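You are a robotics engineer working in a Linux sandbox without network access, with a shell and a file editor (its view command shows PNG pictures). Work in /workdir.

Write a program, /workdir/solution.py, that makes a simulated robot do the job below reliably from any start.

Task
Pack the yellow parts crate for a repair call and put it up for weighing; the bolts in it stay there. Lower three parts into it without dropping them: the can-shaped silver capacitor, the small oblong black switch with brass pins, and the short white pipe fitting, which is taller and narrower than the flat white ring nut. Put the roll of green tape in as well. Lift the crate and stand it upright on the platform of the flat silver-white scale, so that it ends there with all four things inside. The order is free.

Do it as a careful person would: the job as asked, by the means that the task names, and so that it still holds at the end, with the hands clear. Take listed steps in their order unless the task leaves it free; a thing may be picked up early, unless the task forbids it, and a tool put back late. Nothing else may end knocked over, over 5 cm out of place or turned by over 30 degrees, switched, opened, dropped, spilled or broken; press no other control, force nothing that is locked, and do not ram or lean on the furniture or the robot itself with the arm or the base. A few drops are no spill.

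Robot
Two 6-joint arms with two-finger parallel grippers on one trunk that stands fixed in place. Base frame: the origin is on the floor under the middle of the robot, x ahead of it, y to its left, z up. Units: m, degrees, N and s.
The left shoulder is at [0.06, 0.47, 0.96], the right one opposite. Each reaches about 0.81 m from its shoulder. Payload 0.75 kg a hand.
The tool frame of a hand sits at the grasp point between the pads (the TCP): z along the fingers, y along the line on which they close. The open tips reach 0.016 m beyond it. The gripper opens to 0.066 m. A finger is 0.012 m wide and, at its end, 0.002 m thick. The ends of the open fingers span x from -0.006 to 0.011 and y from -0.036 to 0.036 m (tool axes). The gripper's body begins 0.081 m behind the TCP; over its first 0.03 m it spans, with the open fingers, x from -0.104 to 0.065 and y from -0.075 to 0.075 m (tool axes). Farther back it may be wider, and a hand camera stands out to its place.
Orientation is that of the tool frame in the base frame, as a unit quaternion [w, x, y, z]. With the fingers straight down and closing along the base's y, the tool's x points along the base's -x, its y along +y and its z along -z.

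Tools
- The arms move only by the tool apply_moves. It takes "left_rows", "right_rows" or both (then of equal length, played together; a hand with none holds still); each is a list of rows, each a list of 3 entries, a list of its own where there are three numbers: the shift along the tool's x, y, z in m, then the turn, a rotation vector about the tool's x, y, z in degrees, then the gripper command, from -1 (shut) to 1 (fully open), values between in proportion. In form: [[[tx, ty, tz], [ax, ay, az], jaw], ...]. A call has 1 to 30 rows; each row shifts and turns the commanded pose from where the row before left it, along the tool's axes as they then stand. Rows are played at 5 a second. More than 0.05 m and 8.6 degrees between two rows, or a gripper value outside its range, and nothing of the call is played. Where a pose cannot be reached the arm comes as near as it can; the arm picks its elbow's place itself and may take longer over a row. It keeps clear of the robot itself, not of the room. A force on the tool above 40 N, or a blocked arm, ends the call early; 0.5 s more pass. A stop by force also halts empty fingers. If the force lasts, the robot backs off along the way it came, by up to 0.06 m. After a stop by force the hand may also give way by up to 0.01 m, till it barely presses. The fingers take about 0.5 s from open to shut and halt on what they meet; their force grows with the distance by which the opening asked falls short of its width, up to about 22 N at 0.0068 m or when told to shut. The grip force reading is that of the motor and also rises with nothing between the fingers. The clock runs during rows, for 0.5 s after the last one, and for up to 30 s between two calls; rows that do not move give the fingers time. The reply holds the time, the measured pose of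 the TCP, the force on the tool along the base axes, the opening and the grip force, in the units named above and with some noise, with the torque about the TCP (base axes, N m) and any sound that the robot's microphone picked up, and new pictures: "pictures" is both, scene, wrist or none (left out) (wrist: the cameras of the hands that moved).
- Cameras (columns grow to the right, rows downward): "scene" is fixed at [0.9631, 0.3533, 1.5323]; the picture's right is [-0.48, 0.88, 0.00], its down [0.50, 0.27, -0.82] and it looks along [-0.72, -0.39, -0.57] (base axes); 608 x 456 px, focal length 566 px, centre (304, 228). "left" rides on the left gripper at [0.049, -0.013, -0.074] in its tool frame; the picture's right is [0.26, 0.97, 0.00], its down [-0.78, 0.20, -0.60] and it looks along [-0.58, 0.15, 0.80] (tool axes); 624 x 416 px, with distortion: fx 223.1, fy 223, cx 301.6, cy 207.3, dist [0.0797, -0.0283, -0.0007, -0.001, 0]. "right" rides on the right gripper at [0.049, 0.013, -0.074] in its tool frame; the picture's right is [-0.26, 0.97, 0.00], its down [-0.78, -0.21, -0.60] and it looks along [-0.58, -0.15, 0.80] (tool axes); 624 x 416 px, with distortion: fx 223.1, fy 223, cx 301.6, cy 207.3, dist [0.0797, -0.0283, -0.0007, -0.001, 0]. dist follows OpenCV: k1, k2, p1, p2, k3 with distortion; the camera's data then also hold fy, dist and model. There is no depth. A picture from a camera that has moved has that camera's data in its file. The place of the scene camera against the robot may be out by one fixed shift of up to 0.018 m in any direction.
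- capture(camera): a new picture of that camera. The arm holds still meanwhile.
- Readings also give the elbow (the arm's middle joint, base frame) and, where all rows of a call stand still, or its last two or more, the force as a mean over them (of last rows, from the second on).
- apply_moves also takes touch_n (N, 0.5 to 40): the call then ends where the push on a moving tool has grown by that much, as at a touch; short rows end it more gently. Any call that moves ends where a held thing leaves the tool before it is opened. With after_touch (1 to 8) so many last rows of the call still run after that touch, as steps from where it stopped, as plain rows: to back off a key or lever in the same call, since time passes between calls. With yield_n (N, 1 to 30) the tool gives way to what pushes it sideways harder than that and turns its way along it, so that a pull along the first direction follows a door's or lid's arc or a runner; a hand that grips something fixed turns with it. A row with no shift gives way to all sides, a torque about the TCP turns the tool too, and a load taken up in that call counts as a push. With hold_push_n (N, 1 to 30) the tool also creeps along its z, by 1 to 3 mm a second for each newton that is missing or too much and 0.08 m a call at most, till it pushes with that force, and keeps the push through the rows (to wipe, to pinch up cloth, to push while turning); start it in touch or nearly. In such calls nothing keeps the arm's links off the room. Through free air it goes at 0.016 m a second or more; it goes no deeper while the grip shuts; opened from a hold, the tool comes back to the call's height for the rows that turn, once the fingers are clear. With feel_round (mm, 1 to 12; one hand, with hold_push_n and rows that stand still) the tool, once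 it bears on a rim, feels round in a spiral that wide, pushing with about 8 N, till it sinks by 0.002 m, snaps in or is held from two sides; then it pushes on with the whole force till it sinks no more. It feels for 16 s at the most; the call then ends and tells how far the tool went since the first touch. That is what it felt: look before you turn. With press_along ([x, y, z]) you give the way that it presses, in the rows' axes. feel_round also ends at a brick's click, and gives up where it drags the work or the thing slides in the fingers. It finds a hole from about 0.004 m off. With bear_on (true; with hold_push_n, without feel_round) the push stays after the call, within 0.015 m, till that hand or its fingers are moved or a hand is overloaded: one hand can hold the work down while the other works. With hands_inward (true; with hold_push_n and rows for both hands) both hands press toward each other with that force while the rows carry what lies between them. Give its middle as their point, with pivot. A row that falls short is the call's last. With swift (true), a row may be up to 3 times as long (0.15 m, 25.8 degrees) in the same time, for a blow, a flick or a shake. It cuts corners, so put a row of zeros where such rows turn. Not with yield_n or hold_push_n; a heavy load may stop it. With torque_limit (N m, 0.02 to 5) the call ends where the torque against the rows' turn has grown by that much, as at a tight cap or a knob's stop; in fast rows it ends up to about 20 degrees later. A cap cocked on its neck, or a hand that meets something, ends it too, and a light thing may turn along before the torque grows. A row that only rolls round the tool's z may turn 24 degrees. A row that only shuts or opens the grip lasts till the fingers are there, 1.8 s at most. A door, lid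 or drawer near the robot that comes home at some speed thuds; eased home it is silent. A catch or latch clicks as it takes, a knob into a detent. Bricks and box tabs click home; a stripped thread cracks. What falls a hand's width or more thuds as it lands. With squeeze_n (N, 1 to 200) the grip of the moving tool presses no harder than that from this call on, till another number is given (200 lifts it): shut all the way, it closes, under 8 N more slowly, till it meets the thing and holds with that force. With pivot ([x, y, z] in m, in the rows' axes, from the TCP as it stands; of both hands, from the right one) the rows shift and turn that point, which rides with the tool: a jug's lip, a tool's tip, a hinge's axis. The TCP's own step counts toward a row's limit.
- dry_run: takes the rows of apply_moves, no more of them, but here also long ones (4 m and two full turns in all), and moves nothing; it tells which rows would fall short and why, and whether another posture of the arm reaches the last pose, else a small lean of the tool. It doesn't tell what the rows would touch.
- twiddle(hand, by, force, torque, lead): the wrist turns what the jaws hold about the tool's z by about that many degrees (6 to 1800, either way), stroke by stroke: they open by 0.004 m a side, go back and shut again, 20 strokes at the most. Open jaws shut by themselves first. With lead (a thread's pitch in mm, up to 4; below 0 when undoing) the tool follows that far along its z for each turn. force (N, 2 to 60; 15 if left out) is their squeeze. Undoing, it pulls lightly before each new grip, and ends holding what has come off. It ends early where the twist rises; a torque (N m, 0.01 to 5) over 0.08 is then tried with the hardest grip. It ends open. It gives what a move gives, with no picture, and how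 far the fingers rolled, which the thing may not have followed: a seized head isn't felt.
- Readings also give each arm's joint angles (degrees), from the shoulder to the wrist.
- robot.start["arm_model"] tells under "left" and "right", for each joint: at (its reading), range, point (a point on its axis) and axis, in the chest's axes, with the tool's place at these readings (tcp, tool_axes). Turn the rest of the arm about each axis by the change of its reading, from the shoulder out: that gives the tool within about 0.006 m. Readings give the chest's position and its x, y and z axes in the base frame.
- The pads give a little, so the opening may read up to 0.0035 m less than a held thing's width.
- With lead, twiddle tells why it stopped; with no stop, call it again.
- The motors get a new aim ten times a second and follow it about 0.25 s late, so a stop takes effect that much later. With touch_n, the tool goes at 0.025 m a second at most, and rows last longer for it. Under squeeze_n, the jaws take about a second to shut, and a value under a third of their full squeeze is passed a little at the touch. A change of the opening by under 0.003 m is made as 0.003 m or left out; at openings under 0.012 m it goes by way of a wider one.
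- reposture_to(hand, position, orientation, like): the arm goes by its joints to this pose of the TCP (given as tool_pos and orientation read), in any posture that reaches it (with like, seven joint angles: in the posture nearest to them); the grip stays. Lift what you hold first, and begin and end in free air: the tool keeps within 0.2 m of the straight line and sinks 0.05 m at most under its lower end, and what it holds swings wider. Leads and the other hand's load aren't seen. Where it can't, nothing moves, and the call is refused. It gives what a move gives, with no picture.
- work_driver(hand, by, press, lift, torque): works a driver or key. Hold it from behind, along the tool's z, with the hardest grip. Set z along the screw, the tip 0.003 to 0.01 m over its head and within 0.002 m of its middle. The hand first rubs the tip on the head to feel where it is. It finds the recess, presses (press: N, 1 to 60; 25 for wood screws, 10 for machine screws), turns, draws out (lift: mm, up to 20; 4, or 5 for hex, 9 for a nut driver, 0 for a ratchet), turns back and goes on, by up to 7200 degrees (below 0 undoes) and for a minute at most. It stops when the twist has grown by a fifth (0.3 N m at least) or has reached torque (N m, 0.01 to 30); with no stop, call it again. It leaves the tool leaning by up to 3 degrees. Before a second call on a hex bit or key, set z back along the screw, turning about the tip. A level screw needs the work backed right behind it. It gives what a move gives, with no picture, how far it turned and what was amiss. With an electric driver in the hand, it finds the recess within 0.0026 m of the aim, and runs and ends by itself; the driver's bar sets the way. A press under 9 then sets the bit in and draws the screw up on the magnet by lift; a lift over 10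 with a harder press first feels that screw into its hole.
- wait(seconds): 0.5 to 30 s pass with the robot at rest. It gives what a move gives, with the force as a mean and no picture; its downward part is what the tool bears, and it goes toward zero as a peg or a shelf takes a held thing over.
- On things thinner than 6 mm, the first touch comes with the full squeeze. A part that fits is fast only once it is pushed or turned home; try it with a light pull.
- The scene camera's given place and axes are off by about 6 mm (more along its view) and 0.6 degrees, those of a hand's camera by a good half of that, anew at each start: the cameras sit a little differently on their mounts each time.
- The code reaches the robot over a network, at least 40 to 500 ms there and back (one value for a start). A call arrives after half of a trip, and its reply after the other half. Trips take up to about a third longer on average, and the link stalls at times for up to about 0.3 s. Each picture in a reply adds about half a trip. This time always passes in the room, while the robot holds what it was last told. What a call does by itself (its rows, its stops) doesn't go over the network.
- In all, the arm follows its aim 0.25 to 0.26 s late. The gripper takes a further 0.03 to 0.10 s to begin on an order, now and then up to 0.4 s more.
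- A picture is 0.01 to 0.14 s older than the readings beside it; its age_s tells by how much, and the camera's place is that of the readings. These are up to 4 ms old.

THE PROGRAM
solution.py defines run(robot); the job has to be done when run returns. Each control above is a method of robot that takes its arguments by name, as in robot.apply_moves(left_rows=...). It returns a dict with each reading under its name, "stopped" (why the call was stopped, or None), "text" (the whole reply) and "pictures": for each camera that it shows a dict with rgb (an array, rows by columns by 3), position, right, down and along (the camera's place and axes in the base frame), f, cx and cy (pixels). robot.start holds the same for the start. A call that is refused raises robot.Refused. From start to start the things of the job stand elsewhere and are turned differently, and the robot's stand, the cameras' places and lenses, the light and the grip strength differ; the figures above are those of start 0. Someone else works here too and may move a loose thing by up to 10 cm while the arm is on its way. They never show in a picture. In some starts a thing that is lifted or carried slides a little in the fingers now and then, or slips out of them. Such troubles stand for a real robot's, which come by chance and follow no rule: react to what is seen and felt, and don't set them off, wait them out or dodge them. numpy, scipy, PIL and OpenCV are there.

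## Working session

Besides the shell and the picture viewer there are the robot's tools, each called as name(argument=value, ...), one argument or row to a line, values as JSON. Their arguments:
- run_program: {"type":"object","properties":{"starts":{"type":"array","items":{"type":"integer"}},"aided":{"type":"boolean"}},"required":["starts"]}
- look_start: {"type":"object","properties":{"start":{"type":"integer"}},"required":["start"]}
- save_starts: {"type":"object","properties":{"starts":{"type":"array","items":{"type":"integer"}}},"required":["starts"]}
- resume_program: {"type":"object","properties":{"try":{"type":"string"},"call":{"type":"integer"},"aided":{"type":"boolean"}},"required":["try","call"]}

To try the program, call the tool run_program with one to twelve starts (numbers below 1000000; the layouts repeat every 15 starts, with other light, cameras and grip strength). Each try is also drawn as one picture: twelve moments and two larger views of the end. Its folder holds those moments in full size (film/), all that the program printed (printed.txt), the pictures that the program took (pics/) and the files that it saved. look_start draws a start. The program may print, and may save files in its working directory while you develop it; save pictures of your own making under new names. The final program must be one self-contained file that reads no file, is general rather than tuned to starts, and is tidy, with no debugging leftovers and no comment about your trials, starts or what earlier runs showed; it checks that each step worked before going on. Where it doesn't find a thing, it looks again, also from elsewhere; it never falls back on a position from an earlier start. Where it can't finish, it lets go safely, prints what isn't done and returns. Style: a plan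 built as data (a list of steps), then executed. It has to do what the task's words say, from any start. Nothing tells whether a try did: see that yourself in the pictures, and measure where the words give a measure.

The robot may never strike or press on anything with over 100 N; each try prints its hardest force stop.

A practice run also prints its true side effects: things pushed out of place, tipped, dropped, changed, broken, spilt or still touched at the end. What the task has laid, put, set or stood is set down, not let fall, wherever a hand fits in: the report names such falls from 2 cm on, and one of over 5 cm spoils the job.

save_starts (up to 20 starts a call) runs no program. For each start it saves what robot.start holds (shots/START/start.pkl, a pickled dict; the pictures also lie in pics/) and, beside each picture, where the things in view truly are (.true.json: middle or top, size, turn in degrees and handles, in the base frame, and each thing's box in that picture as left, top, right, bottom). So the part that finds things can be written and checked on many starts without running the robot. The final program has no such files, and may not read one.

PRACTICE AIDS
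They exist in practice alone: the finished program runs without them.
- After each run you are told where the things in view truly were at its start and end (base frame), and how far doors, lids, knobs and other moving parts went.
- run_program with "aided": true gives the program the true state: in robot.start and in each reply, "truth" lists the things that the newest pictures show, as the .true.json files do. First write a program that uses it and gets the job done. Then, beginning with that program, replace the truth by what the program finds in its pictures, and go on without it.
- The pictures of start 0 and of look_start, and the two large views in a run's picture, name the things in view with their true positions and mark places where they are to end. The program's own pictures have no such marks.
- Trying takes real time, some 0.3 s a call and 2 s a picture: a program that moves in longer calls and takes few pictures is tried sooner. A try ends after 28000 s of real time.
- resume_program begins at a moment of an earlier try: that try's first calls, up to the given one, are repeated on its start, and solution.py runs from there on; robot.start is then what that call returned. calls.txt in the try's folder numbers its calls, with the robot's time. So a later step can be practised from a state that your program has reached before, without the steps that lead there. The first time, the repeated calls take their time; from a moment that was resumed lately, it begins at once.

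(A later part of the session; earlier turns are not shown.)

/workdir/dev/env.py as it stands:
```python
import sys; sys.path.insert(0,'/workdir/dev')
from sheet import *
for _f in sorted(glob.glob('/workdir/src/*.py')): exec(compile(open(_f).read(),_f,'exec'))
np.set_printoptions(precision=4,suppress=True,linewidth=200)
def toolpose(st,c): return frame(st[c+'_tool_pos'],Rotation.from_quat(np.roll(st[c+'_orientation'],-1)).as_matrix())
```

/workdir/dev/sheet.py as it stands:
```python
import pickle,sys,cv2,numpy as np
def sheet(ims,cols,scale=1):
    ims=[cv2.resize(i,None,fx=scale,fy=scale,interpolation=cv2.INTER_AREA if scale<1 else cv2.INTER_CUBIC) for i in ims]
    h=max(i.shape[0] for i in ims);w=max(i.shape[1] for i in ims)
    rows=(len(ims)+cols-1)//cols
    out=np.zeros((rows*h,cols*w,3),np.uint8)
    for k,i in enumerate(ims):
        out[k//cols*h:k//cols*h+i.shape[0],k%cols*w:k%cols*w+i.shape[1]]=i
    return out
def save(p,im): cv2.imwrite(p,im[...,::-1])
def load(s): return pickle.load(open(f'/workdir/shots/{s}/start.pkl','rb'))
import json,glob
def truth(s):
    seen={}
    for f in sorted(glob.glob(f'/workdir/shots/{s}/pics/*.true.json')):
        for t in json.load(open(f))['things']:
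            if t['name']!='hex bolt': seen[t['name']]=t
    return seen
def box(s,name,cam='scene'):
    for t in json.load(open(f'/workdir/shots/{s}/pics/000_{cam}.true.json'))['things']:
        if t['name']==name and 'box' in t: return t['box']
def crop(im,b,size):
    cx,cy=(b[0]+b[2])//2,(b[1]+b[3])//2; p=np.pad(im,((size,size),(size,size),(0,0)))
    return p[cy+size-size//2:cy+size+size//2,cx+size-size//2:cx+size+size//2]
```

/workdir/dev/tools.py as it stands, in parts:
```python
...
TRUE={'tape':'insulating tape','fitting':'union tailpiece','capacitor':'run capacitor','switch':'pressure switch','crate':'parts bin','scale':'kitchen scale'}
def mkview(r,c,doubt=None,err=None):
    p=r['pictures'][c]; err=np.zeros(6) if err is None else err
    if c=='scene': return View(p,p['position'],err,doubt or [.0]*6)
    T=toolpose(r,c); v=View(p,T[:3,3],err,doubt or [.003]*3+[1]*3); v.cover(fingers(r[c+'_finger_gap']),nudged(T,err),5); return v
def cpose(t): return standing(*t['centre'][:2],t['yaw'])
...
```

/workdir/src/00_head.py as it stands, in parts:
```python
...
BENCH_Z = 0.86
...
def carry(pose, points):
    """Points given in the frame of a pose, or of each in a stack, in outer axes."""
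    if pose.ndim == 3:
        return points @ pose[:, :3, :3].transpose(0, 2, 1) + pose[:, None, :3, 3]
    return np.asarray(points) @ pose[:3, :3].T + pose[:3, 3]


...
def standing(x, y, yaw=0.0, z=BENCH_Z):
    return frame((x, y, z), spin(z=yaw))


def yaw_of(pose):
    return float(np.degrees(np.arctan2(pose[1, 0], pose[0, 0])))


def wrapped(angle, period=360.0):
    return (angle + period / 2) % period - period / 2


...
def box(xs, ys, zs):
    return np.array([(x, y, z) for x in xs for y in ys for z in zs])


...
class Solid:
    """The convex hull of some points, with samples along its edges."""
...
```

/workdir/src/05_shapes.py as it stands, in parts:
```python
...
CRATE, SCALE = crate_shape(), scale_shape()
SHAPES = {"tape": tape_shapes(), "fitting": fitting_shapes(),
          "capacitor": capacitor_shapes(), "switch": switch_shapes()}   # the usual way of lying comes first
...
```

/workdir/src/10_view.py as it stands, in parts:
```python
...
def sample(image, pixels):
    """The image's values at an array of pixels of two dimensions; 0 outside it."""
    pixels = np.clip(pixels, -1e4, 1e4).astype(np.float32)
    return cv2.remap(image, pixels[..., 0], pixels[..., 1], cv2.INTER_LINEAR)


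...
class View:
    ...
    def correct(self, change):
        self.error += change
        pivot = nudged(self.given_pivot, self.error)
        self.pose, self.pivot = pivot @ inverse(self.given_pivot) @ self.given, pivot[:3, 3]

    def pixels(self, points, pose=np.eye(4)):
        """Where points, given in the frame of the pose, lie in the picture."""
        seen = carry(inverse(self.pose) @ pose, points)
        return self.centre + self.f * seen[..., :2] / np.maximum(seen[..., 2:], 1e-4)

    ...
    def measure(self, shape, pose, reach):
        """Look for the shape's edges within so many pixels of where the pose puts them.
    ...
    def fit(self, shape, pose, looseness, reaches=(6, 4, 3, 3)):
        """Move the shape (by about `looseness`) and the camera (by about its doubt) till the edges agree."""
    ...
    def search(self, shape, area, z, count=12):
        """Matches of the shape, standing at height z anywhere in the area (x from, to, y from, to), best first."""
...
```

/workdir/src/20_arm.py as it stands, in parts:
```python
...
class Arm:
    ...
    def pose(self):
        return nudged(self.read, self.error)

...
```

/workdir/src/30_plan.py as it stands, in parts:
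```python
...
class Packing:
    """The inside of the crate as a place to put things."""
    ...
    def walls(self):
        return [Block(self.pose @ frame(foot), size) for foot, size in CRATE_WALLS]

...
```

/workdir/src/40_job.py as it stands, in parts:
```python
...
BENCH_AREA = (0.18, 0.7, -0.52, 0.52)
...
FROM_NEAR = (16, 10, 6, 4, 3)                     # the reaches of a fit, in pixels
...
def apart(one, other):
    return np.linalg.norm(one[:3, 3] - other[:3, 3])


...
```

```bash
cd /workdir; cat > dev/tr.py <<'E'
import sys,glob,os; sys.path.insert(0,'/workdir/dev')
from sheet import *
d=glob.glob(f'/workdir/runs/{sys.argv[1]}*')[0]
fs=[f for n in sys.argv[2].split(',') for k in (range(int(n.split('-')[0]),int(n.split('-')[-1])+1)) for f in glob.glob(f'{d}/**/t{k:03d}.jpg',recursive=True)]
cols=int(sys.argv[3]) if len(sys.argv)>3 else 3
save('/workdir/dev/a.png',sheet([cv2.imread(f)[...,::-1] for f in fs],cols,float(sys.argv[4]) if len(sys.argv)>4 else 1))
E
head -24 runs/008_start0/printed.txt; python3 dev/tr.py 008 2,3,5,12-17,21,25,26
```

```text
STEP survey []
  1 crate 0.75/1.00/1 [ 0.3653 -0.0054  0.8552] 0 d [] c [0. 0. 0. 0. 0. 0.] e [0. 0. 0. 0. 0. 0.]
  2 crate 0.81/0.70/1 [ 0.3741 -0.0082  0.8552] -1 d [ 0. -0.  0.  0.  0. -0.] c [-0.6  0.1 -0.1 -0.  -0.3  0.1] e [-0.6  0.2  1.5  0.7  1.3  0.3]
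  3 crate 0.96/0.50/1 [ 0.3735 -0.0058  0.8553] -1 d [ 0.  0.  0. -0.  0. -0.] c [-0.  -0.2 -0.1  0.1 -0.   0. ] e [ 1.  -3.7 -5.8  0.7 -1.5  0.5]
  4 scene 0.96/1.00/1 [ 0.3735 -0.0058  0.8553] -1 d [0. 0. 0. 0. 0. 0.] c [17.2  1.8  8.  -0.3 -0.  -0.4] e [0. 0. 0. 0. 0. 0.]
  5 scale 0.97/0.89/1 [ 0.561  -0.0037  0.8609] 0 d [] c [0. 0. 0. 0. 0. 0.] e [17.2  1.8  8.  -0.3 -0.  -0.4]
  6 tape 1.00/0.84/1 [ 0.4217 -0.1838  0.8604] -1 d [] c [0. 0. 0. 0. 0. 0.] e [17.2  1.8  8.  -0.3 -0.  -0.4]
  7 fitting 0.89/1.00/1 [ 0.4188 -0.3221  0.8604] -9 d [] c [0. 0. 0. 0. 0. 0.] e [17.2  1.8  8.  -0.3 -0.  -0.4]
  8 capacitor 0.72/1.00/1 [0.3855 0.1658 0.8609] 120 d [] c [0. 0. 0. 0. 0. 0.] e [17.2  1.8  8.  -0.3 -0.  -0.4]
  9 switch 0.84/1.00/1 [0.4419 0.2818 0.8597] -99 d [] c [0. 0. 0. 0. 0. 0.] e [17.2  1.8  8.  -0.3 -0.  -0.4]
STEP pack ['switch', (0.02, 0.02)]
 10 switch 0.83/1.00/1 [0.4377 0.2826 0.8598] -101 d [-4.2  0.8  0.1  0.2 -0.9 -1.7] c [ 0.  -0.   0.4 -0.1  0.3 -0. ] e [-1.2  0.3  1.4  0.7  1.1  0.4]
grasp switch left 2.3
 11 aim 0.79/1.00/1 [0.4304 0.2838 0.8592] -101 d [-7.3  1.2 -0.6 -0.3  0.9 -0.1] c [ 0.1 -0.   1.4  0.  -0.1 -0. ] e [-1.1  0.3  1.7  0.6  1.4  0.4]
gap switch 0.0273 [ 1.3  0.4 -0.8]
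put 0.5 [18. 18. 13.]
 12 held 0.58/0.76/1 [0.3793 0.0099 1.0342] 173 d [-0.6 -0.7  0.5 -0.8  0.5 -1.4] c [0. 0. 0. 0. 0. 0.] e [-1.1  0.3  3.1  0.6  1.3  0.4]
 13 crate 0.99/0.32/1 [ 0.3751 -0.0063  0.8556] -1 d [ 1.6 -0.5  0.3 -0.   0.  -0.3] c [-0.4  0.1 -3.   0.1 -0.2  0. ] e [-1.1  0.3  3.1  0.6  1.3  0.4]
 14 held 0.58/0.77/1 [0.3879 0.0076 0.9805] 178 d [ 0.3  0.2 -0.9 -0.3 -0.6  0.2] c [0. 0. 0. 0. 0. 0.] e [-1.5  0.4  0.1  0.7  1.1  0.4]
 15 crate 1.00/0.17/1 [ 0.3762 -0.0068  0.8555] -2 d [ 1.1 -0.5 -0.1  0.1 -0.1 -0.5] c [-0.3  0.1  0.7 -0.4  0.7  0. ] e [-1.5  0.4  0.1  0.7  1.1  0.4]
down [-3.5  1.6 -1. ]
 16 crate 0.92/0.33/1 [ 0.3741 -0.0056  0.8556] -1 d [-2.1  1.2  0.1 -0.   0.1  0.6] c [ 0.5 -0.3 -0.5  0.1 -0.5 -0. ] e [-1.8  0.5  0.8  0.3  1.7  0.4]
 17 packed 1.00/0.48/1 [0.3965 0.0091 0.8709] -178 d [ 5.3 -3.2  1.9 -2.   3.1  3. ] c [-0.7  0.4 -0.7  0.1  0.1 -0. ] e [-1.2  0.2  0.3  0.4  1.3  0.4]
STEP pack ['tape', (0.03, -0.04)]
```

View /workdir/dev/a.png

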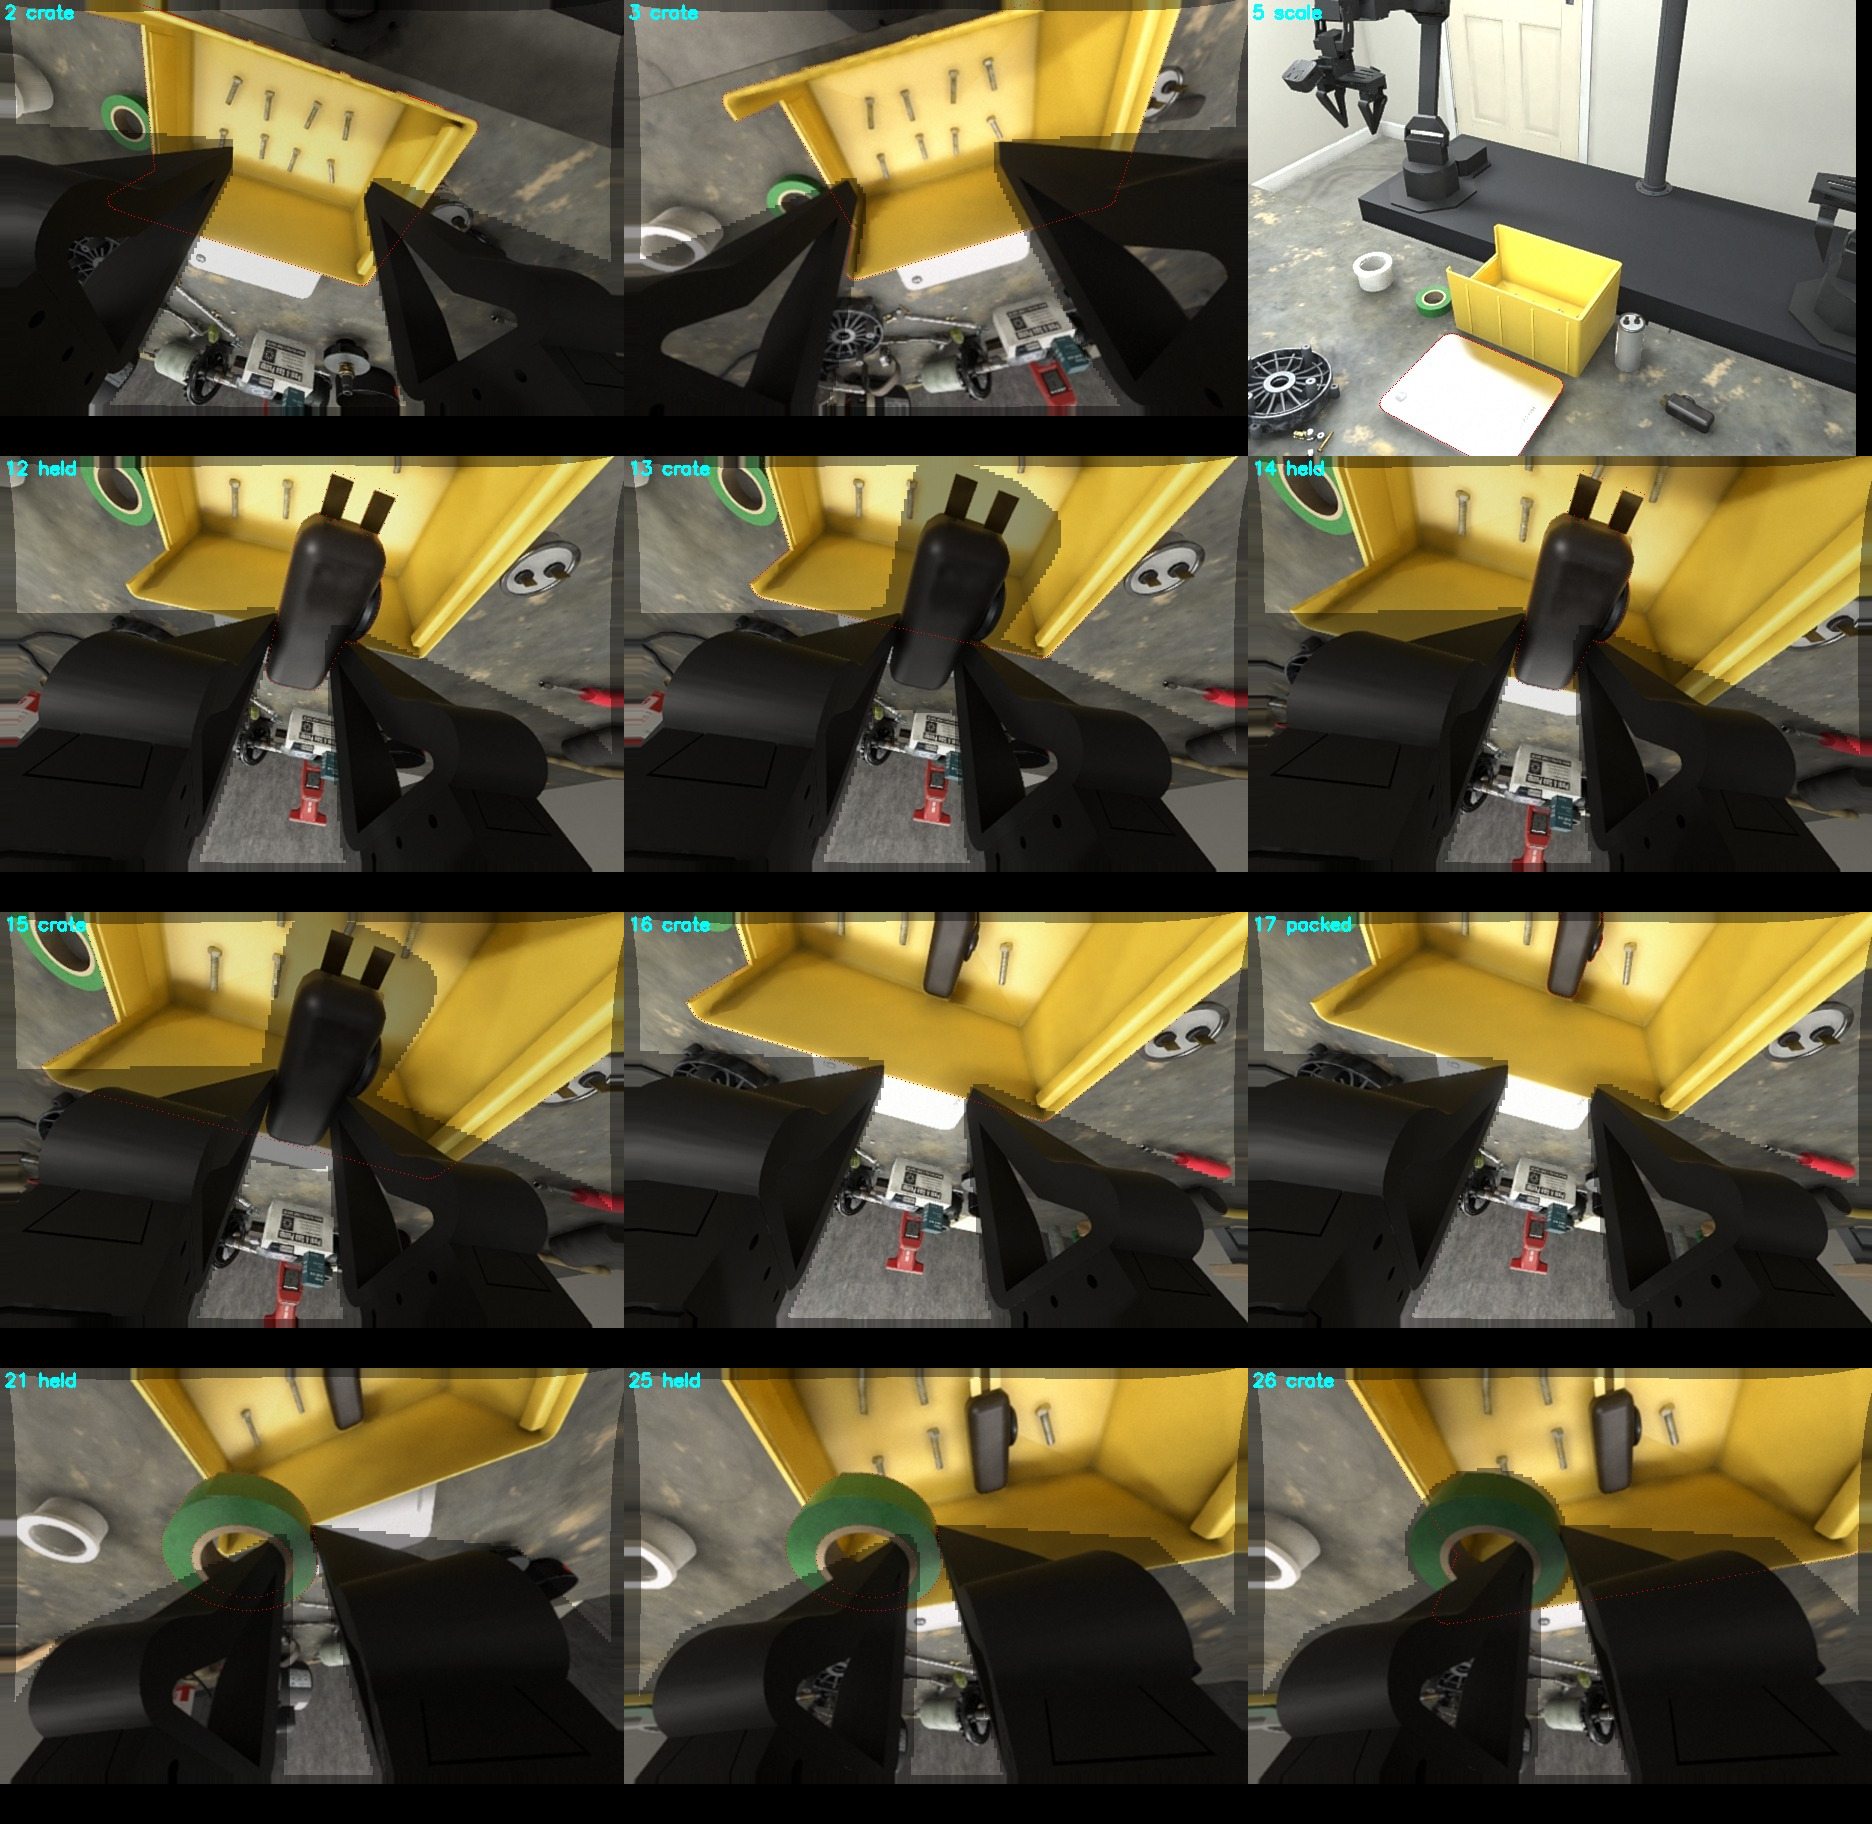

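```bash
cd /workdir/dev; export OPENBLAS_NUM_THREADS=1; cat > t11.py <<'E'
from tools import *
ims=[]
for s in range(60):
    st=load(s); tr=truth(s); v=mkview(st,'scene'); t0=time.time()
    ms=v.search(CRATE,BENCH_AREA,BENCH_Z); m=ms[0]; C=cpose(tr['parts bin']); t1=time.time()
    out=f"{s} crate {m.support:.2f}/{m.visible:.2f} d{apart(m.pose,C)*1000:3.0f} y{wrapped(yaw_of(m.pose)-yaw_of(C)):4.0f} nx{max([x.support for x in ms if apart(x.pose,m.pose)>.02 or abs(wrapped(yaw_of(x.pose)-yaw_of(m.pose)))>20]):.2f}"
    v.doubt=np.array([.015]*3+[.6]*3); c=v.fit(CRATE,C,np.zeros(6),(25,*FROM_NEAR)); v.correct(c.correction); v.doubt=np.zeros(6)
    pk=Packing(); pk.pose=C; v.blinds=[(Solid(box((-x, x), (-y, y), (0, z)), spacing=1), wall.pose) for wall in pk.walls() for x, y, z in [wall.size]]
    out+=f' cal {c.support:.2f}'
    for n,sh in (('scale',SCALE),('tape',SHAPES['tape'][0]),('fitting',SHAPES['fitting'][0])):
        ms=v.search(sh,BENCH_AREA,BENCH_Z); m=ms[0]; P=cpose(tr[TRUE[n]])
        out+=f" |{n} {m.support:.2f}/{m.visible:.2f}/{int(m.marked)} {((m.pose-P)[:2,3]*1000).round()} nx{max([x.support*x.marked for x in ms if apart(x.pose,m.pose)>.02]+[0]):.2f}"
        if n=='scale':
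            g=np.stack(np.meshgrid(np.arange(-.11,.11,.001),np.arange(-.085,.085,.001),[.019]),-1)[:,:,0][...,[1,0,2]]
            if s%2==0 or 1: ims.append(sample(v.rgb,v.pixels(g,standing(*m.pose[:2,3],wrapped(yaw_of(m.pose),180)))).clip(0,255).astype(np.uint8))
    print(out)
save('a.png',sheet(ims,9,.9))
E
time python3 t11.py
```

```text
0 crate 0.73/1.00 d  9 y  -0 nx0.72 cal 0.94 |scale 0.93/0.88/1 [6. 2.] nx1.00 |tape 1.00/0.84/1 [ 3. -1.] nx0.00 |fitting 0.85/1.00/1 [ 3. -3.] nx0.28
1 crate 0.61/1.00 d 20 y   2 nx0.61 cal 1.00 |scale 0.89/1.00/1 [ 7. -3.] nx0.85 |tape 1.00/1.00/1 [ 5. -8.] nx0.00 |fitting 0.94/1.00/1 [ 7. -7.] nx0.33
2 crate 0.92/1.00 d 25 y   0 nx0.80 cal 0.93 |scale 1.00/1.00/1 [ 6. -2.] nx0.75 |tape 1.00/1.00/1 [ 1. -4.] nx0.00 |fitting 0.94/1.00/1 [ 1. -6.] nx0.27
3 crate 0.68/1.00 d 13 y  -1 nx0.66 cal 0.89 |scale 0.99/1.00/1 [6. 2.] nx1.00 |tape 1.00/1.00/1 [ 1. -5.] nx0.00 |fitting 0.95/1.00/1 [ 4. -5.] nx0.17
4 crate 0.77/1.00 d 15 y   0 nx0.73 cal 0.99 |scale 1.00/1.00/1 [ 6. -2.] nx0.87 |tape 1.00/1.00/1 [ 2. -5.] nx0.00 |fitting 0.77/1.00/1 [ 3. -6.] nx0.09
5 crate 0.84/1.00 d 19 y  -0 nx0.79 cal 0.87 |scale 1.00/1.00/1 [-2.  3.] nx0.79 |tape 0.96/1.00/1 [-1.  0.] nx0.00 |fitting 0.94/0.93/1 [-1.  3.] nx0.40
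6 crate 0.97/1.00 d 17 y   0 nx0.91 cal 0.97 |scale 0.95/1.00/1 [ 7. -3.] nx0.75 |tape 1.00/1.00/1 [ 1. -4.] nx0.00 |fitting 0.93/1.00/1 [ 3. -5.] nx0.29
7 crate 0.99/1.00 d  8 y  -0 nx0.89 cal 1.00 |scale 0.99/1.00/1 [ 6. -2.] nx0.97 |tape 1.00/1.00/1 [ 4. -5.] nx0.00 |fitting 0.42/1.00/1 [ 5. -3.] nx0.12
8 crate 0.74/1.00 d 10 y-180 nx0.73 cal 0.89 |scale 0.99/0.76/1 [4. 2.] nx1.00 |tape 0.97/1.00/1 [ 1. -7.] nx0.00 |fitting 0.90/1.00/1 [ 4. -5.] nx0.36
9 crate 0.77/1.00 d 19 y  -0 nx0.73 cal 0.98 |scale 0.96/1.00/1 [ 6. -2.] nx0.70 |tape 1.00/1.00/1 [ 3. -3.] nx0.00 |fitting 0.43/1.00/1 [ 3. -4.] nx0.22
10 crate 0.98/1.00 d 16 y   0 nx0.86 cal 1.00 |scale 0.88/0.68/1 [2. 4.] nx0.66 |tape 0.95/0.78/1 [ 0. -4.] nx0.00 |fitting 0.96/0.67/1 [ 2. -2.] nx0.33
11 crate 0.98/1.00 d  7 y  -1 nx0.92 cal 0.98 |scale 1.00/1.00/1 [ 5. -3.] nx1.00 |tape 1.00/1.00/1 [ 2. -5.] nx0.00 |fitting 0.93/1.00/1 [ 4. -4.] nx0.24
12 crate 0.82/1.00 d 29 y   1 nx0.76 cal 1.00 |scale 0.99/1.00/1 [ 6. -2.] nx0.83 |tape 1.00/1.00/1 [ 2. -5.] nx0.00 |fitting 0.95/1.00/1 [ 5. -6.] nx0.29
13 crate 0.75/1.00 d  8 y  -0 nx0.72 cal 0.97 |scale 0.99/0.98/1 [6. 1.] nx1.00 |tape 0.95/0.57/1 [ 0. -2.] nx0.00 |fitting 0.96/1.00/1 [ 3. -2.] nx0.00
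14 crate 0.98/1.00 d  3 y   1 nx0.88 cal 0.98 |scale 1.00/0.80/1 [5. 0.] nx0.65 |tape 0.98/0.88/1 [-0. -1.] nx0.00 |fitting 0.78/1.00/1 [ 1. -3.] nx0.00
15 crate 1.00/1.00 d 19 y   1 nx0.90 cal 1.00 |scale 0.99/1.00/1 [ 7. -2.] nx0.88 |tape 1.00/1.00/1 [ 4. -3.] nx0.00 |fitting 0.95/1.00/1 [ 5. -5.] nx0.26
16 crate 0.76/1.00 d 10 y  -0 nx0.66 cal 0.94 |scale 1.00/1.00/1 [2. 4.] nx0.72 |tape 0.95/1.00/1 [ 2. -5.] nx0.00 |fitting 0.94/1.00/1 [ 4. -4.] nx0.00
17 crate 0.96/1.00 d 17 y   0 nx0.90 cal 0.99 |scale 1.00/1.00/1 [7. 0.] nx0.82 |tape 0.97/1.00/1 [ 3. -3.] nx0.00 |fitting 0.88/1.00/1 [ 3. -4.] nx0.17
18 crate 0.99/1.00 d 37 y  -1 nx0.90 cal 0.98 |scale 1.00/1.00/1 [ 5. -2.] nx0.84 |tape 1.00/1.00/1 [ 0. -3.] nx0.00 |fitting 0.96/1.00/1 [ 3. -4.] nx0.26
19 crate 0.65/1.00 d 14 y   1 nx0.63 cal 1.00 |scale 0.99/1.00/1 [6. 0.] nx0.84 |tape 1.00/1.00/1 [ 3. -3.] nx0.00 |fitting 0.98/1.00/1 [ 4. -4.] nx0.29
20 crate 0.58/1.00 d 12 y   0 nx0.53 cal 0.98 |scale 0.96/1.00/1 [ 8. -0.] nx0.88 |tape 1.00/1.00/1 [ 1. -4.] nx0.00 |fitting 0.94/1.00/1 [ 4. -2.] nx0.40
21 crate 0.99/1.00 d 20 y   0 nx0.89 cal 1.00 |scale 0.95/1.00/1 [6. 2.] nx0.89 |tape 0.30/0.33/0 [-28. 271.] nx0.00 |fitting 0.88/1.00/1 [ 2. -2.] nx0.39
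22 crate 0.91/1.00 d  9 y  -0 nx0.85 cal 0.92 |scale 0.94/1.00/1 [6. 1.] nx0.84 |tape 1.00/1.00/1 [ 4. -3.] nx0.00 |fitting 0.53/1.00/1 [ 6. -1.] nx0.21
23 crate 0.90/1.00 d  8 y  -1 nx0.86 cal 0.98 |scale 1.00/1.00/1 [3. 3.] nx0.80 |tape 0.94/1.00/1 [-1. -5.] nx0.00 |fitting 0.96/1.00/1 [ 2. -4.] nx0.19
24 crate 0.75/1.00 d  7 y   0 nx0.65 cal 0.99 |scale 1.00/1.00/1 [ 2. -4.] nx0.78 |tape 1.00/1.00/1 [ 0. -4.] nx0.00 |fitting 0.95/1.00/1 [ 1. -4.] nx0.00
25 crate 0.97/1.00 d  6 y  -0 nx0.91 cal 0.98 |scale 1.00/1.00/1 [ 7. -1.] nx0.82 |tape 1.00/1.00/1 [ 3. -3.] nx0.00 |fitting 0.95/1.00/1 [ 4. -3.] nx0.20
26 crate 0.96/1.00 d 29 y   0 nx0.92 cal 0.98 |scale 0.92/1.00/1 [ 6. -1.] nx0.80 |tape 1.00/1.00/1 [ 3. -4.] nx0.00 |fitting 0.81/1.00/1 [ 3. -3.] nx0.26
27 crate 0.99/1.00 d 18 y   1 nx0.90 cal 1.00 |scale 1.00/1.00/1 [ 6. -1.] nx0.84 |tape 1.00/1.00/1 [ 2. -2.] nx0.00 |fitting 0.56/1.00/1 [ 3. -3.] nx0.14
28 crate 0.80/1.00 d  9 y   0 nx0.80 cal 0.88 |scale 1.00/1.00/1 [ 3. -3.] nx0.81 |tape 1.00/1.00/1 [ 0. -3.] nx0.00 |fitting 0.41/1.00/1 [ 3. -3.] nx0.24
29 crate 0.76/1.00 d 19 y   0 nx0.72 cal 0.97 |scale 0.98/1.00/1 [ 4. -4.] nx1.00 |tape 1.00/1.00/1 [-1. -5.] nx0.00 |fitting 0.96/1.00/1 [ 1. -8.] nx0.18
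30 crate 0.71/1.00 d 13 y   0 nx0.70 cal 0.98 |scale 0.96/1.00/1 [7. 2.] nx0.50 |tape 0.99/1.00/1 [ 3. -2.] nx0.00 |fitting 0.97/1.00/1 [ 3. -5.] nx0.19
31 crate 0.96/1.00 d 16 y   0 nx0.77 cal 0.99 |scale 1.00/1.00/1 [ 6. -1.] nx0.85 |tape 1.00/1.00/1 [ 4. -5.] nx0.00 |fitting 0.88/1.00/1 [ 5. -6.] nx0.20
32 crate 0.95/1.00 d 11 y   1 nx0.79 cal 0.97 |scale 0.99/1.00/1 [3. 3.] nx0.80 |tape 0.76/0.56/1 [-0. -4.] nx0.00 |fitting 0.91/1.00/1 [ 1. -6.] nx0.00
33 crate 0.86/1.00 d 18 y   0 nx0.85 cal 0.86 |scale 1.00/1.00/1 [6. 3.] nx1.00 |tape 1.00/1.00/1 [ 1. -1.] nx0.00 |fitting 0.96/1.00/1 [4. 1.] nx0.33
34 crate 0.92/1.00 d 13 y  -1 nx0.90 cal 0.95 |scale 1.00/1.00/1 [4. 7.] nx0.74 |tape 0.96/0.79/1 [-1. -2.] nx0.00 |fitting 0.93/1.00/1 [ 1. -2.] nx0.34
35 crate 0.70/1.00 d 16 y 179 nx0.69 cal 0.86 |scale 0.95/1.00/1 [7. 3.] nx0.54 |tape 0.99/0.97/1 [-1. -5.] nx0.00 |fitting 0.85/0.76/1 [ 2. -3.] nx0.42
36 crate 0.73/1.00 d 18 y  -0 nx0.70 cal 0.98 |scale 0.89/1.00/1 [ 8. -0.] nx0.74 |tape 1.00/1.00/1 [ 2. -5.] nx0.00 |fitting 0.92/1.00/1 [ 4. -5.] nx0.14
37 crate 0.92/1.00 d 27 y  -0 nx0.78 cal 0.95 |scale 0.93/1.00/1 [6. 1.] nx0.59 |tape 1.00/1.00/1 [ 4. -3.] nx0.00 |fitting 0.97/1.00/1 [ 5. -2.] nx0.18
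38 crate 0.77/1.00 d 21 y  -1 nx0.74 cal 0.97 |scale 1.00/1.00/1 [4. 4.] nx0.74 |tape 1.00/1.00/1 [-0. -6.] nx0.00 |fitting 0.97/1.00/1 [ 2. -4.] nx0.23
39 crate 0.89/1.00 d  7 y   0 nx0.85 cal 0.98 |scale 0.96/1.00/1 [ 6. -0.] nx0.76 |tape 0.99/1.00/1 [ 2. -2.] nx0.00 |fitting 0.92/1.00/1 [ 4. -3.] nx0.24
40 crate 0.64/1.00 d 17 y  -0 nx0.54 cal 0.97 |scale 0.99/1.00/1 [7. 1.] nx0.70 |tape 1.00/1.00/1 [ 4. -3.] nx0.00 |fitting 0.90/1.00/1 [ 5. -3.] nx0.26
41 crate 0.95/1.00 d 19 y   0 nx0.92 cal 0.96 |scale 0.98/1.00/1 [ 6. -4.] nx0.97 |tape 1.00/1.00/1 [ 2. -6.] nx0.00 |fitting 0.80/1.00/1 [ 4. -5.] nx0.26
42 crate 0.75/1.00 d 20 y  -0 nx0.73 cal 0.96 |scale 0.98/1.00/1 [6. 2.] nx1.00 |tape 0.95/0.96/1 [ 1. -4.] nx0.00 |fitting 0.97/1.00/1 [ 4. -6.] nx0.00
43 crate 0.92/1.00 d 15 y   1 nx0.83 cal 0.92 |scale 0.94/1.00/1 [ 7. -3.] nx0.76 |tape 0.99/1.00/1 [ 2. -2.] nx0.00 |fitting 0.76/1.00/1 [ 4. -3.] nx0.30
44 crate 0.75/1.00 d 22 y   1 nx0.71 cal 0.95 |scale 0.95/1.00/1 [ 6. -1.] nx0.97 |tape 1.00/1.00/1 [-1. -4.] nx0.00 |fitting 0.89/1.00/1 [ 3. -7.] nx0.25
45 crate 0.98/1.00 d  3 y  -0 nx0.92 cal 0.98 |scale 1.00/0.91/1 [6. 2.] nx0.68 |tape 0.97/1.00/1 [ 3. -1.] nx0.00 |fitting 0.91/1.00/1 [ 3. -3.] nx0.19
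46 crate 1.00/1.00 d 12 y  -1 nx0.90 cal 1.00 |scale 1.00/1.00/1 [ 5. -2.] nx0.87 |tape 1.00/1.00/1 [ 2. -4.] nx0.00 |fitting 0.95/1.00/1 [ 3. -5.] nx0.24
47 crate 0.97/1.00 d  6 y   1 nx0.85 cal 0.97 |scale 1.00/1.00/1 [ 5. -2.] nx0.76 |tape 1.00/1.00/1 [ 1. -3.] nx0.00 |fitting 0.95/1.00/1 [ 1. -5.] nx0.00
48 crate 0.74/1.00 d 14 y   0 nx0.70 cal 0.82 |scale 1.00/1.00/1 [5. 3.] nx0.86 |tape 0.98/0.92/1 [ 1. -4.] nx0.00 |fitting 0.78/1.00/1 [ 4. -2.] nx0.26
49 crate 0.76/1.00 d 17 y  -1 nx0.70 cal 0.97 |scale 1.00/1.00/1 [5. 2.] nx0.52 |tape 0.98/0.87/1 [ 0. -3.] nx0.00 |fitting 0.95/1.00/1 [ 2. -4.] nx0.40
50 crate 0.67/1.00 d 17 y-179 nx0.67 cal 1.00 |scale 1.00/1.00/1 [ 3. -3.] nx0.77 |tape 1.00/1.00/1 [-0. -6.] nx0.00 |fitting 0.96/1.00/1 [ 2. -4.] nx0.21
51 crate 0.98/1.00 d 22 y   1 nx0.85 cal 1.00 |scale 0.97/1.00/1 [8. 1.] nx0.88 |tape 1.00/1.00/1 [ 3. -2.] nx0.00 |fitting 0.94/1.00/1 [ 5. -2.] nx0.16
52 crate 0.89/1.00 d  9 y  -1 nx0.83 cal 0.96 |scale 0.93/1.00/1 [7. 3.] nx0.48 |tape 1.00/1.00/1 [ 4. -1.] nx0.00 |fitting 0.97/1.00/1 [ 6. -0.] nx0.44
53 crate 0.83/1.00 d 15 y  -1 nx0.73 cal 0.96 |scale 0.99/1.00/1 [4. 2.] nx0.77 |tape 1.00/1.00/1 [-0. -7.] nx0.00 |fitting 0.97/1.00/1 [ 2. -6.] nx0.25
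54 crate 0.94/1.00 d 33 y   1 nx0.85 cal 0.97 |scale 0.97/1.00/1 [ 5. -4.] nx0.94 |tape 1.00/1.00/1 [ 2. -6.] nx0.00 |fitting 0.95/1.00/1 [ 3. -6.] nx0.00
55 crate 0.83/1.00 d 18 y  -1 nx0.76 cal 0.98 |scale 1.00/1.00/1 [7. 0.] nx0.81 |tape 1.00/1.00/1 [ 3. -3.] nx0.00 |fitting 0.98/1.00/1 [ 5. -3.] nx0.21
56 crate 0.93/1.00 d 10 y   1 nx0.86 cal 0.96 |scale 1.00/1.00/1 [ 5. -6.] nx0.72 |tape 1.00/1.00/1 [ 2. -6.] nx0.00 |fitting 0.68/1.00/1 [ 4. -5.] nx0.20
57 crate 0.78/1.00 d 10 y  -1 nx0.74 cal 0.98 |scale 1.00/1.00/1 [3. 4.] nx0.91 |tape 0.93/1.00/1 [-1. -1.] nx0.00 |fitting 0.96/1.00/1 [ 1. -2.] nx0.23
58 crate 0.99/1.00 d 19 y  -0 nx0.87 cal 1.00 |scale 1.00/1.00/1 [ 5. -2.] nx0.67 |tape 1.00/1.00/1 [ 2. -3.] nx0.00 |fitting 0.42/1.00/1 [ 3. -2.] nx0.17
59 crate 0.77/1.00 d  5 y   1 nx0.60 cal 0.99 |scale 1.00/1.00/1 [ 6. -2.] nx0.77 |tape 1.00/1.00/1 [ 1. -3.] nx0.00 |fitting 0.97/1.00/1 [ 2. -6.] nx0.23
real	8m25.440s
user	8m24.328s
sys	0m0.639s
```

View /workdir/dev/a.png

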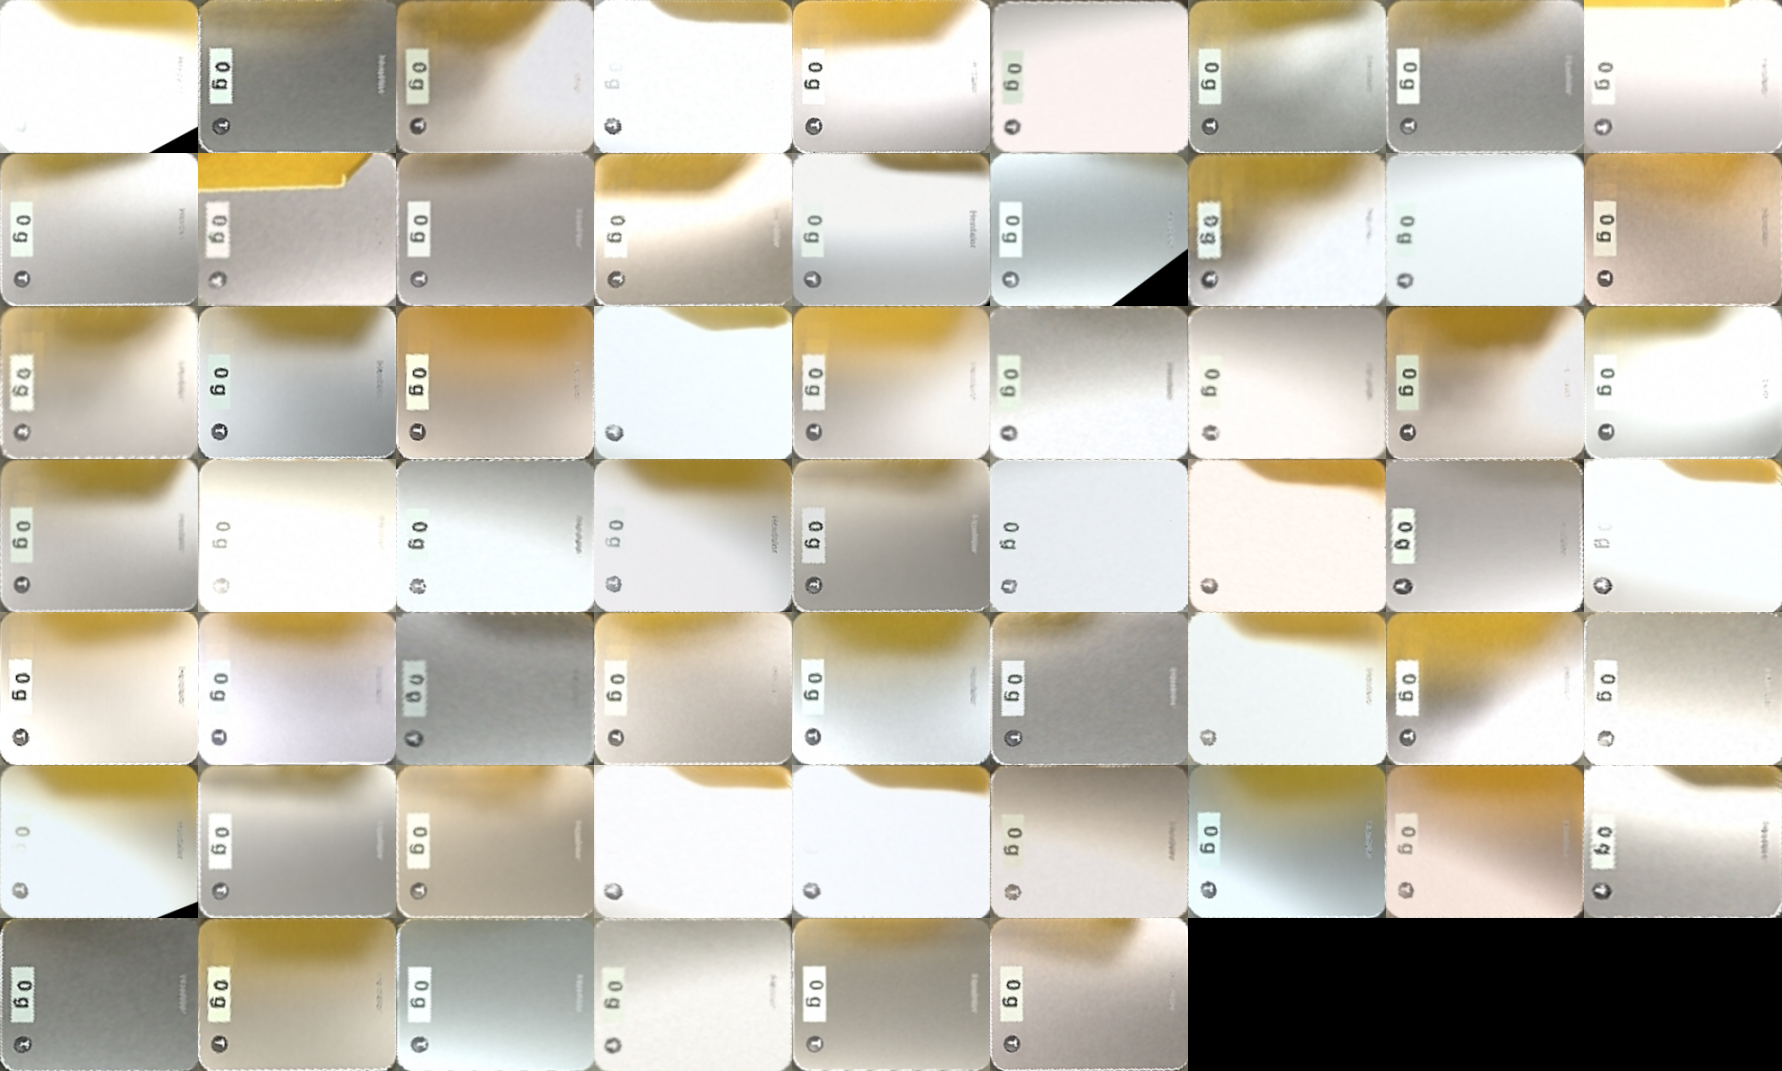

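```bash
cd /workdir/dev; export OPENBLAS_NUM_THREADS=1; cat > t12.py <<'E'
from tools import *
from scipy.optimize import least_squares
rows=[];offs=[]
for s in range(0,60,1):
    st=load(s); tr=truth(s); v=mkview(st,'scene',[.015]*3+[.6]*3); C=cpose(tr['parts bin'])
    c=v.fit(CRATE,C,np.zeros(6),(25,*FROM_NEAR)); v.correct(c.correction); v.doubt=np.zeros(6)
    D=[]
    for k,(n,sh) in enumerate((('crate',CRATE),('scale',SCALE),('tape',SHAPES['tape'][0]),('fitting',SHAPES['fitting'][0]),('capacitor',SHAPES['capacitor'][0]))):
        P=cpose(tr[TRUE[n]]); m=v.fit(sh,P,(.01,.01,.001,0,0,2),(8,5,3,3))
        if m.support<.55: continue
        pts,tg,nr,_,_=v.measure(sh,m.pose,3); ok=np.abs(np.sum((v.pixels(pts,m.pose)-tg)*nr,1))<1.5
        D.append((k,pts[ok],carry(P,pts[ok]),tg[ok],nr[ok]))
    e0=v.error.copy()
    def res(p,split=False):
        v.correct(e0+p[:6]*([.015]*3+[.6]*3)-v.error)
        r=[np.sum((tg-v.pixels(w))*nr,1) for k,_,w,tg,nr in D]
        if split: return r
        return np.concatenate([(x-p[6+d[0]])*(np.sqrt(30/len(x)) if d[0] else .1) for x,d in zip(r,D)]+[.3*(p[:6]+e0/([.015]*3+[.6]*3)),.1*p[6:]])
    sol=least_squares(res,np.zeros(11),loss='soft_l1'); r=res(sol.x,True); offs.append(sol.x[6:])
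    dist=np.linalg.norm(v.pose[:3,3]-C[:3,3])
    rows.append(np.c_[D[0][1],r[0]*dist/v.f*1000])
rows=np.vstack(rows); print('px offsets',np.mean(offs,0))
x,y,z,r=rows.T
for name,m in (('long top',(z>.124)&(abs(y)<.11)),('high top',(z>.124)&(y>.117)),('low top',(abs(z-.068)<.001)&(y<-.117)&(abs(x)<.06)),('long foot',(z<.001)&(abs(y)<.11)),('end foot',(z<.001)&(abs(x)<.065)),('vert',(z>.01)&(z<.06)),('vert hi',(z>.08)&(z<.12))):
    print(name,m.sum(),r[m].mean().round(2),r[m].std().round(2))
print(tr['parts bin'],tr['kitchen scale'])
E
time python3 t12.py
```

```text
px offsets [-1.0455 -0.3259 -0.0453  0.1441  0.0533]
long top 4702 -1.15 0.98
high top 1577 -2.2 0.93
low top 1112 -1.92 1.31
long foot 8280 -2.64 0.79
end foot 3591 -2.62 0.78
vert 5082 -1.79 0.88
vert hi 2988 -1.32 0.87
{'name': 'parts bin', 'centre': [0.351, -0.021, 0.922], 'size': [0.15, 0.235, 0.125], 'yaw': 166.0, 'tilt': 0, 'foot_top_z': [0.86, 0.985], 'handles': [[0.378, 0.09, 0.925]], 'box': [205, 215, 342, 329]} {'name': 'kitchen scale', 'centre': [0.55, 0.0, 0.869], 'size': [0.17, 0.22, 0.018], 'yaw': 0.0, 'tilt': 0, 'foot_top_z': [0.86, 0.878], 'box': [253, 311, 400, 432]}
real	0m5.771s
user	0m5.495s
sys	0m0.195s
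```

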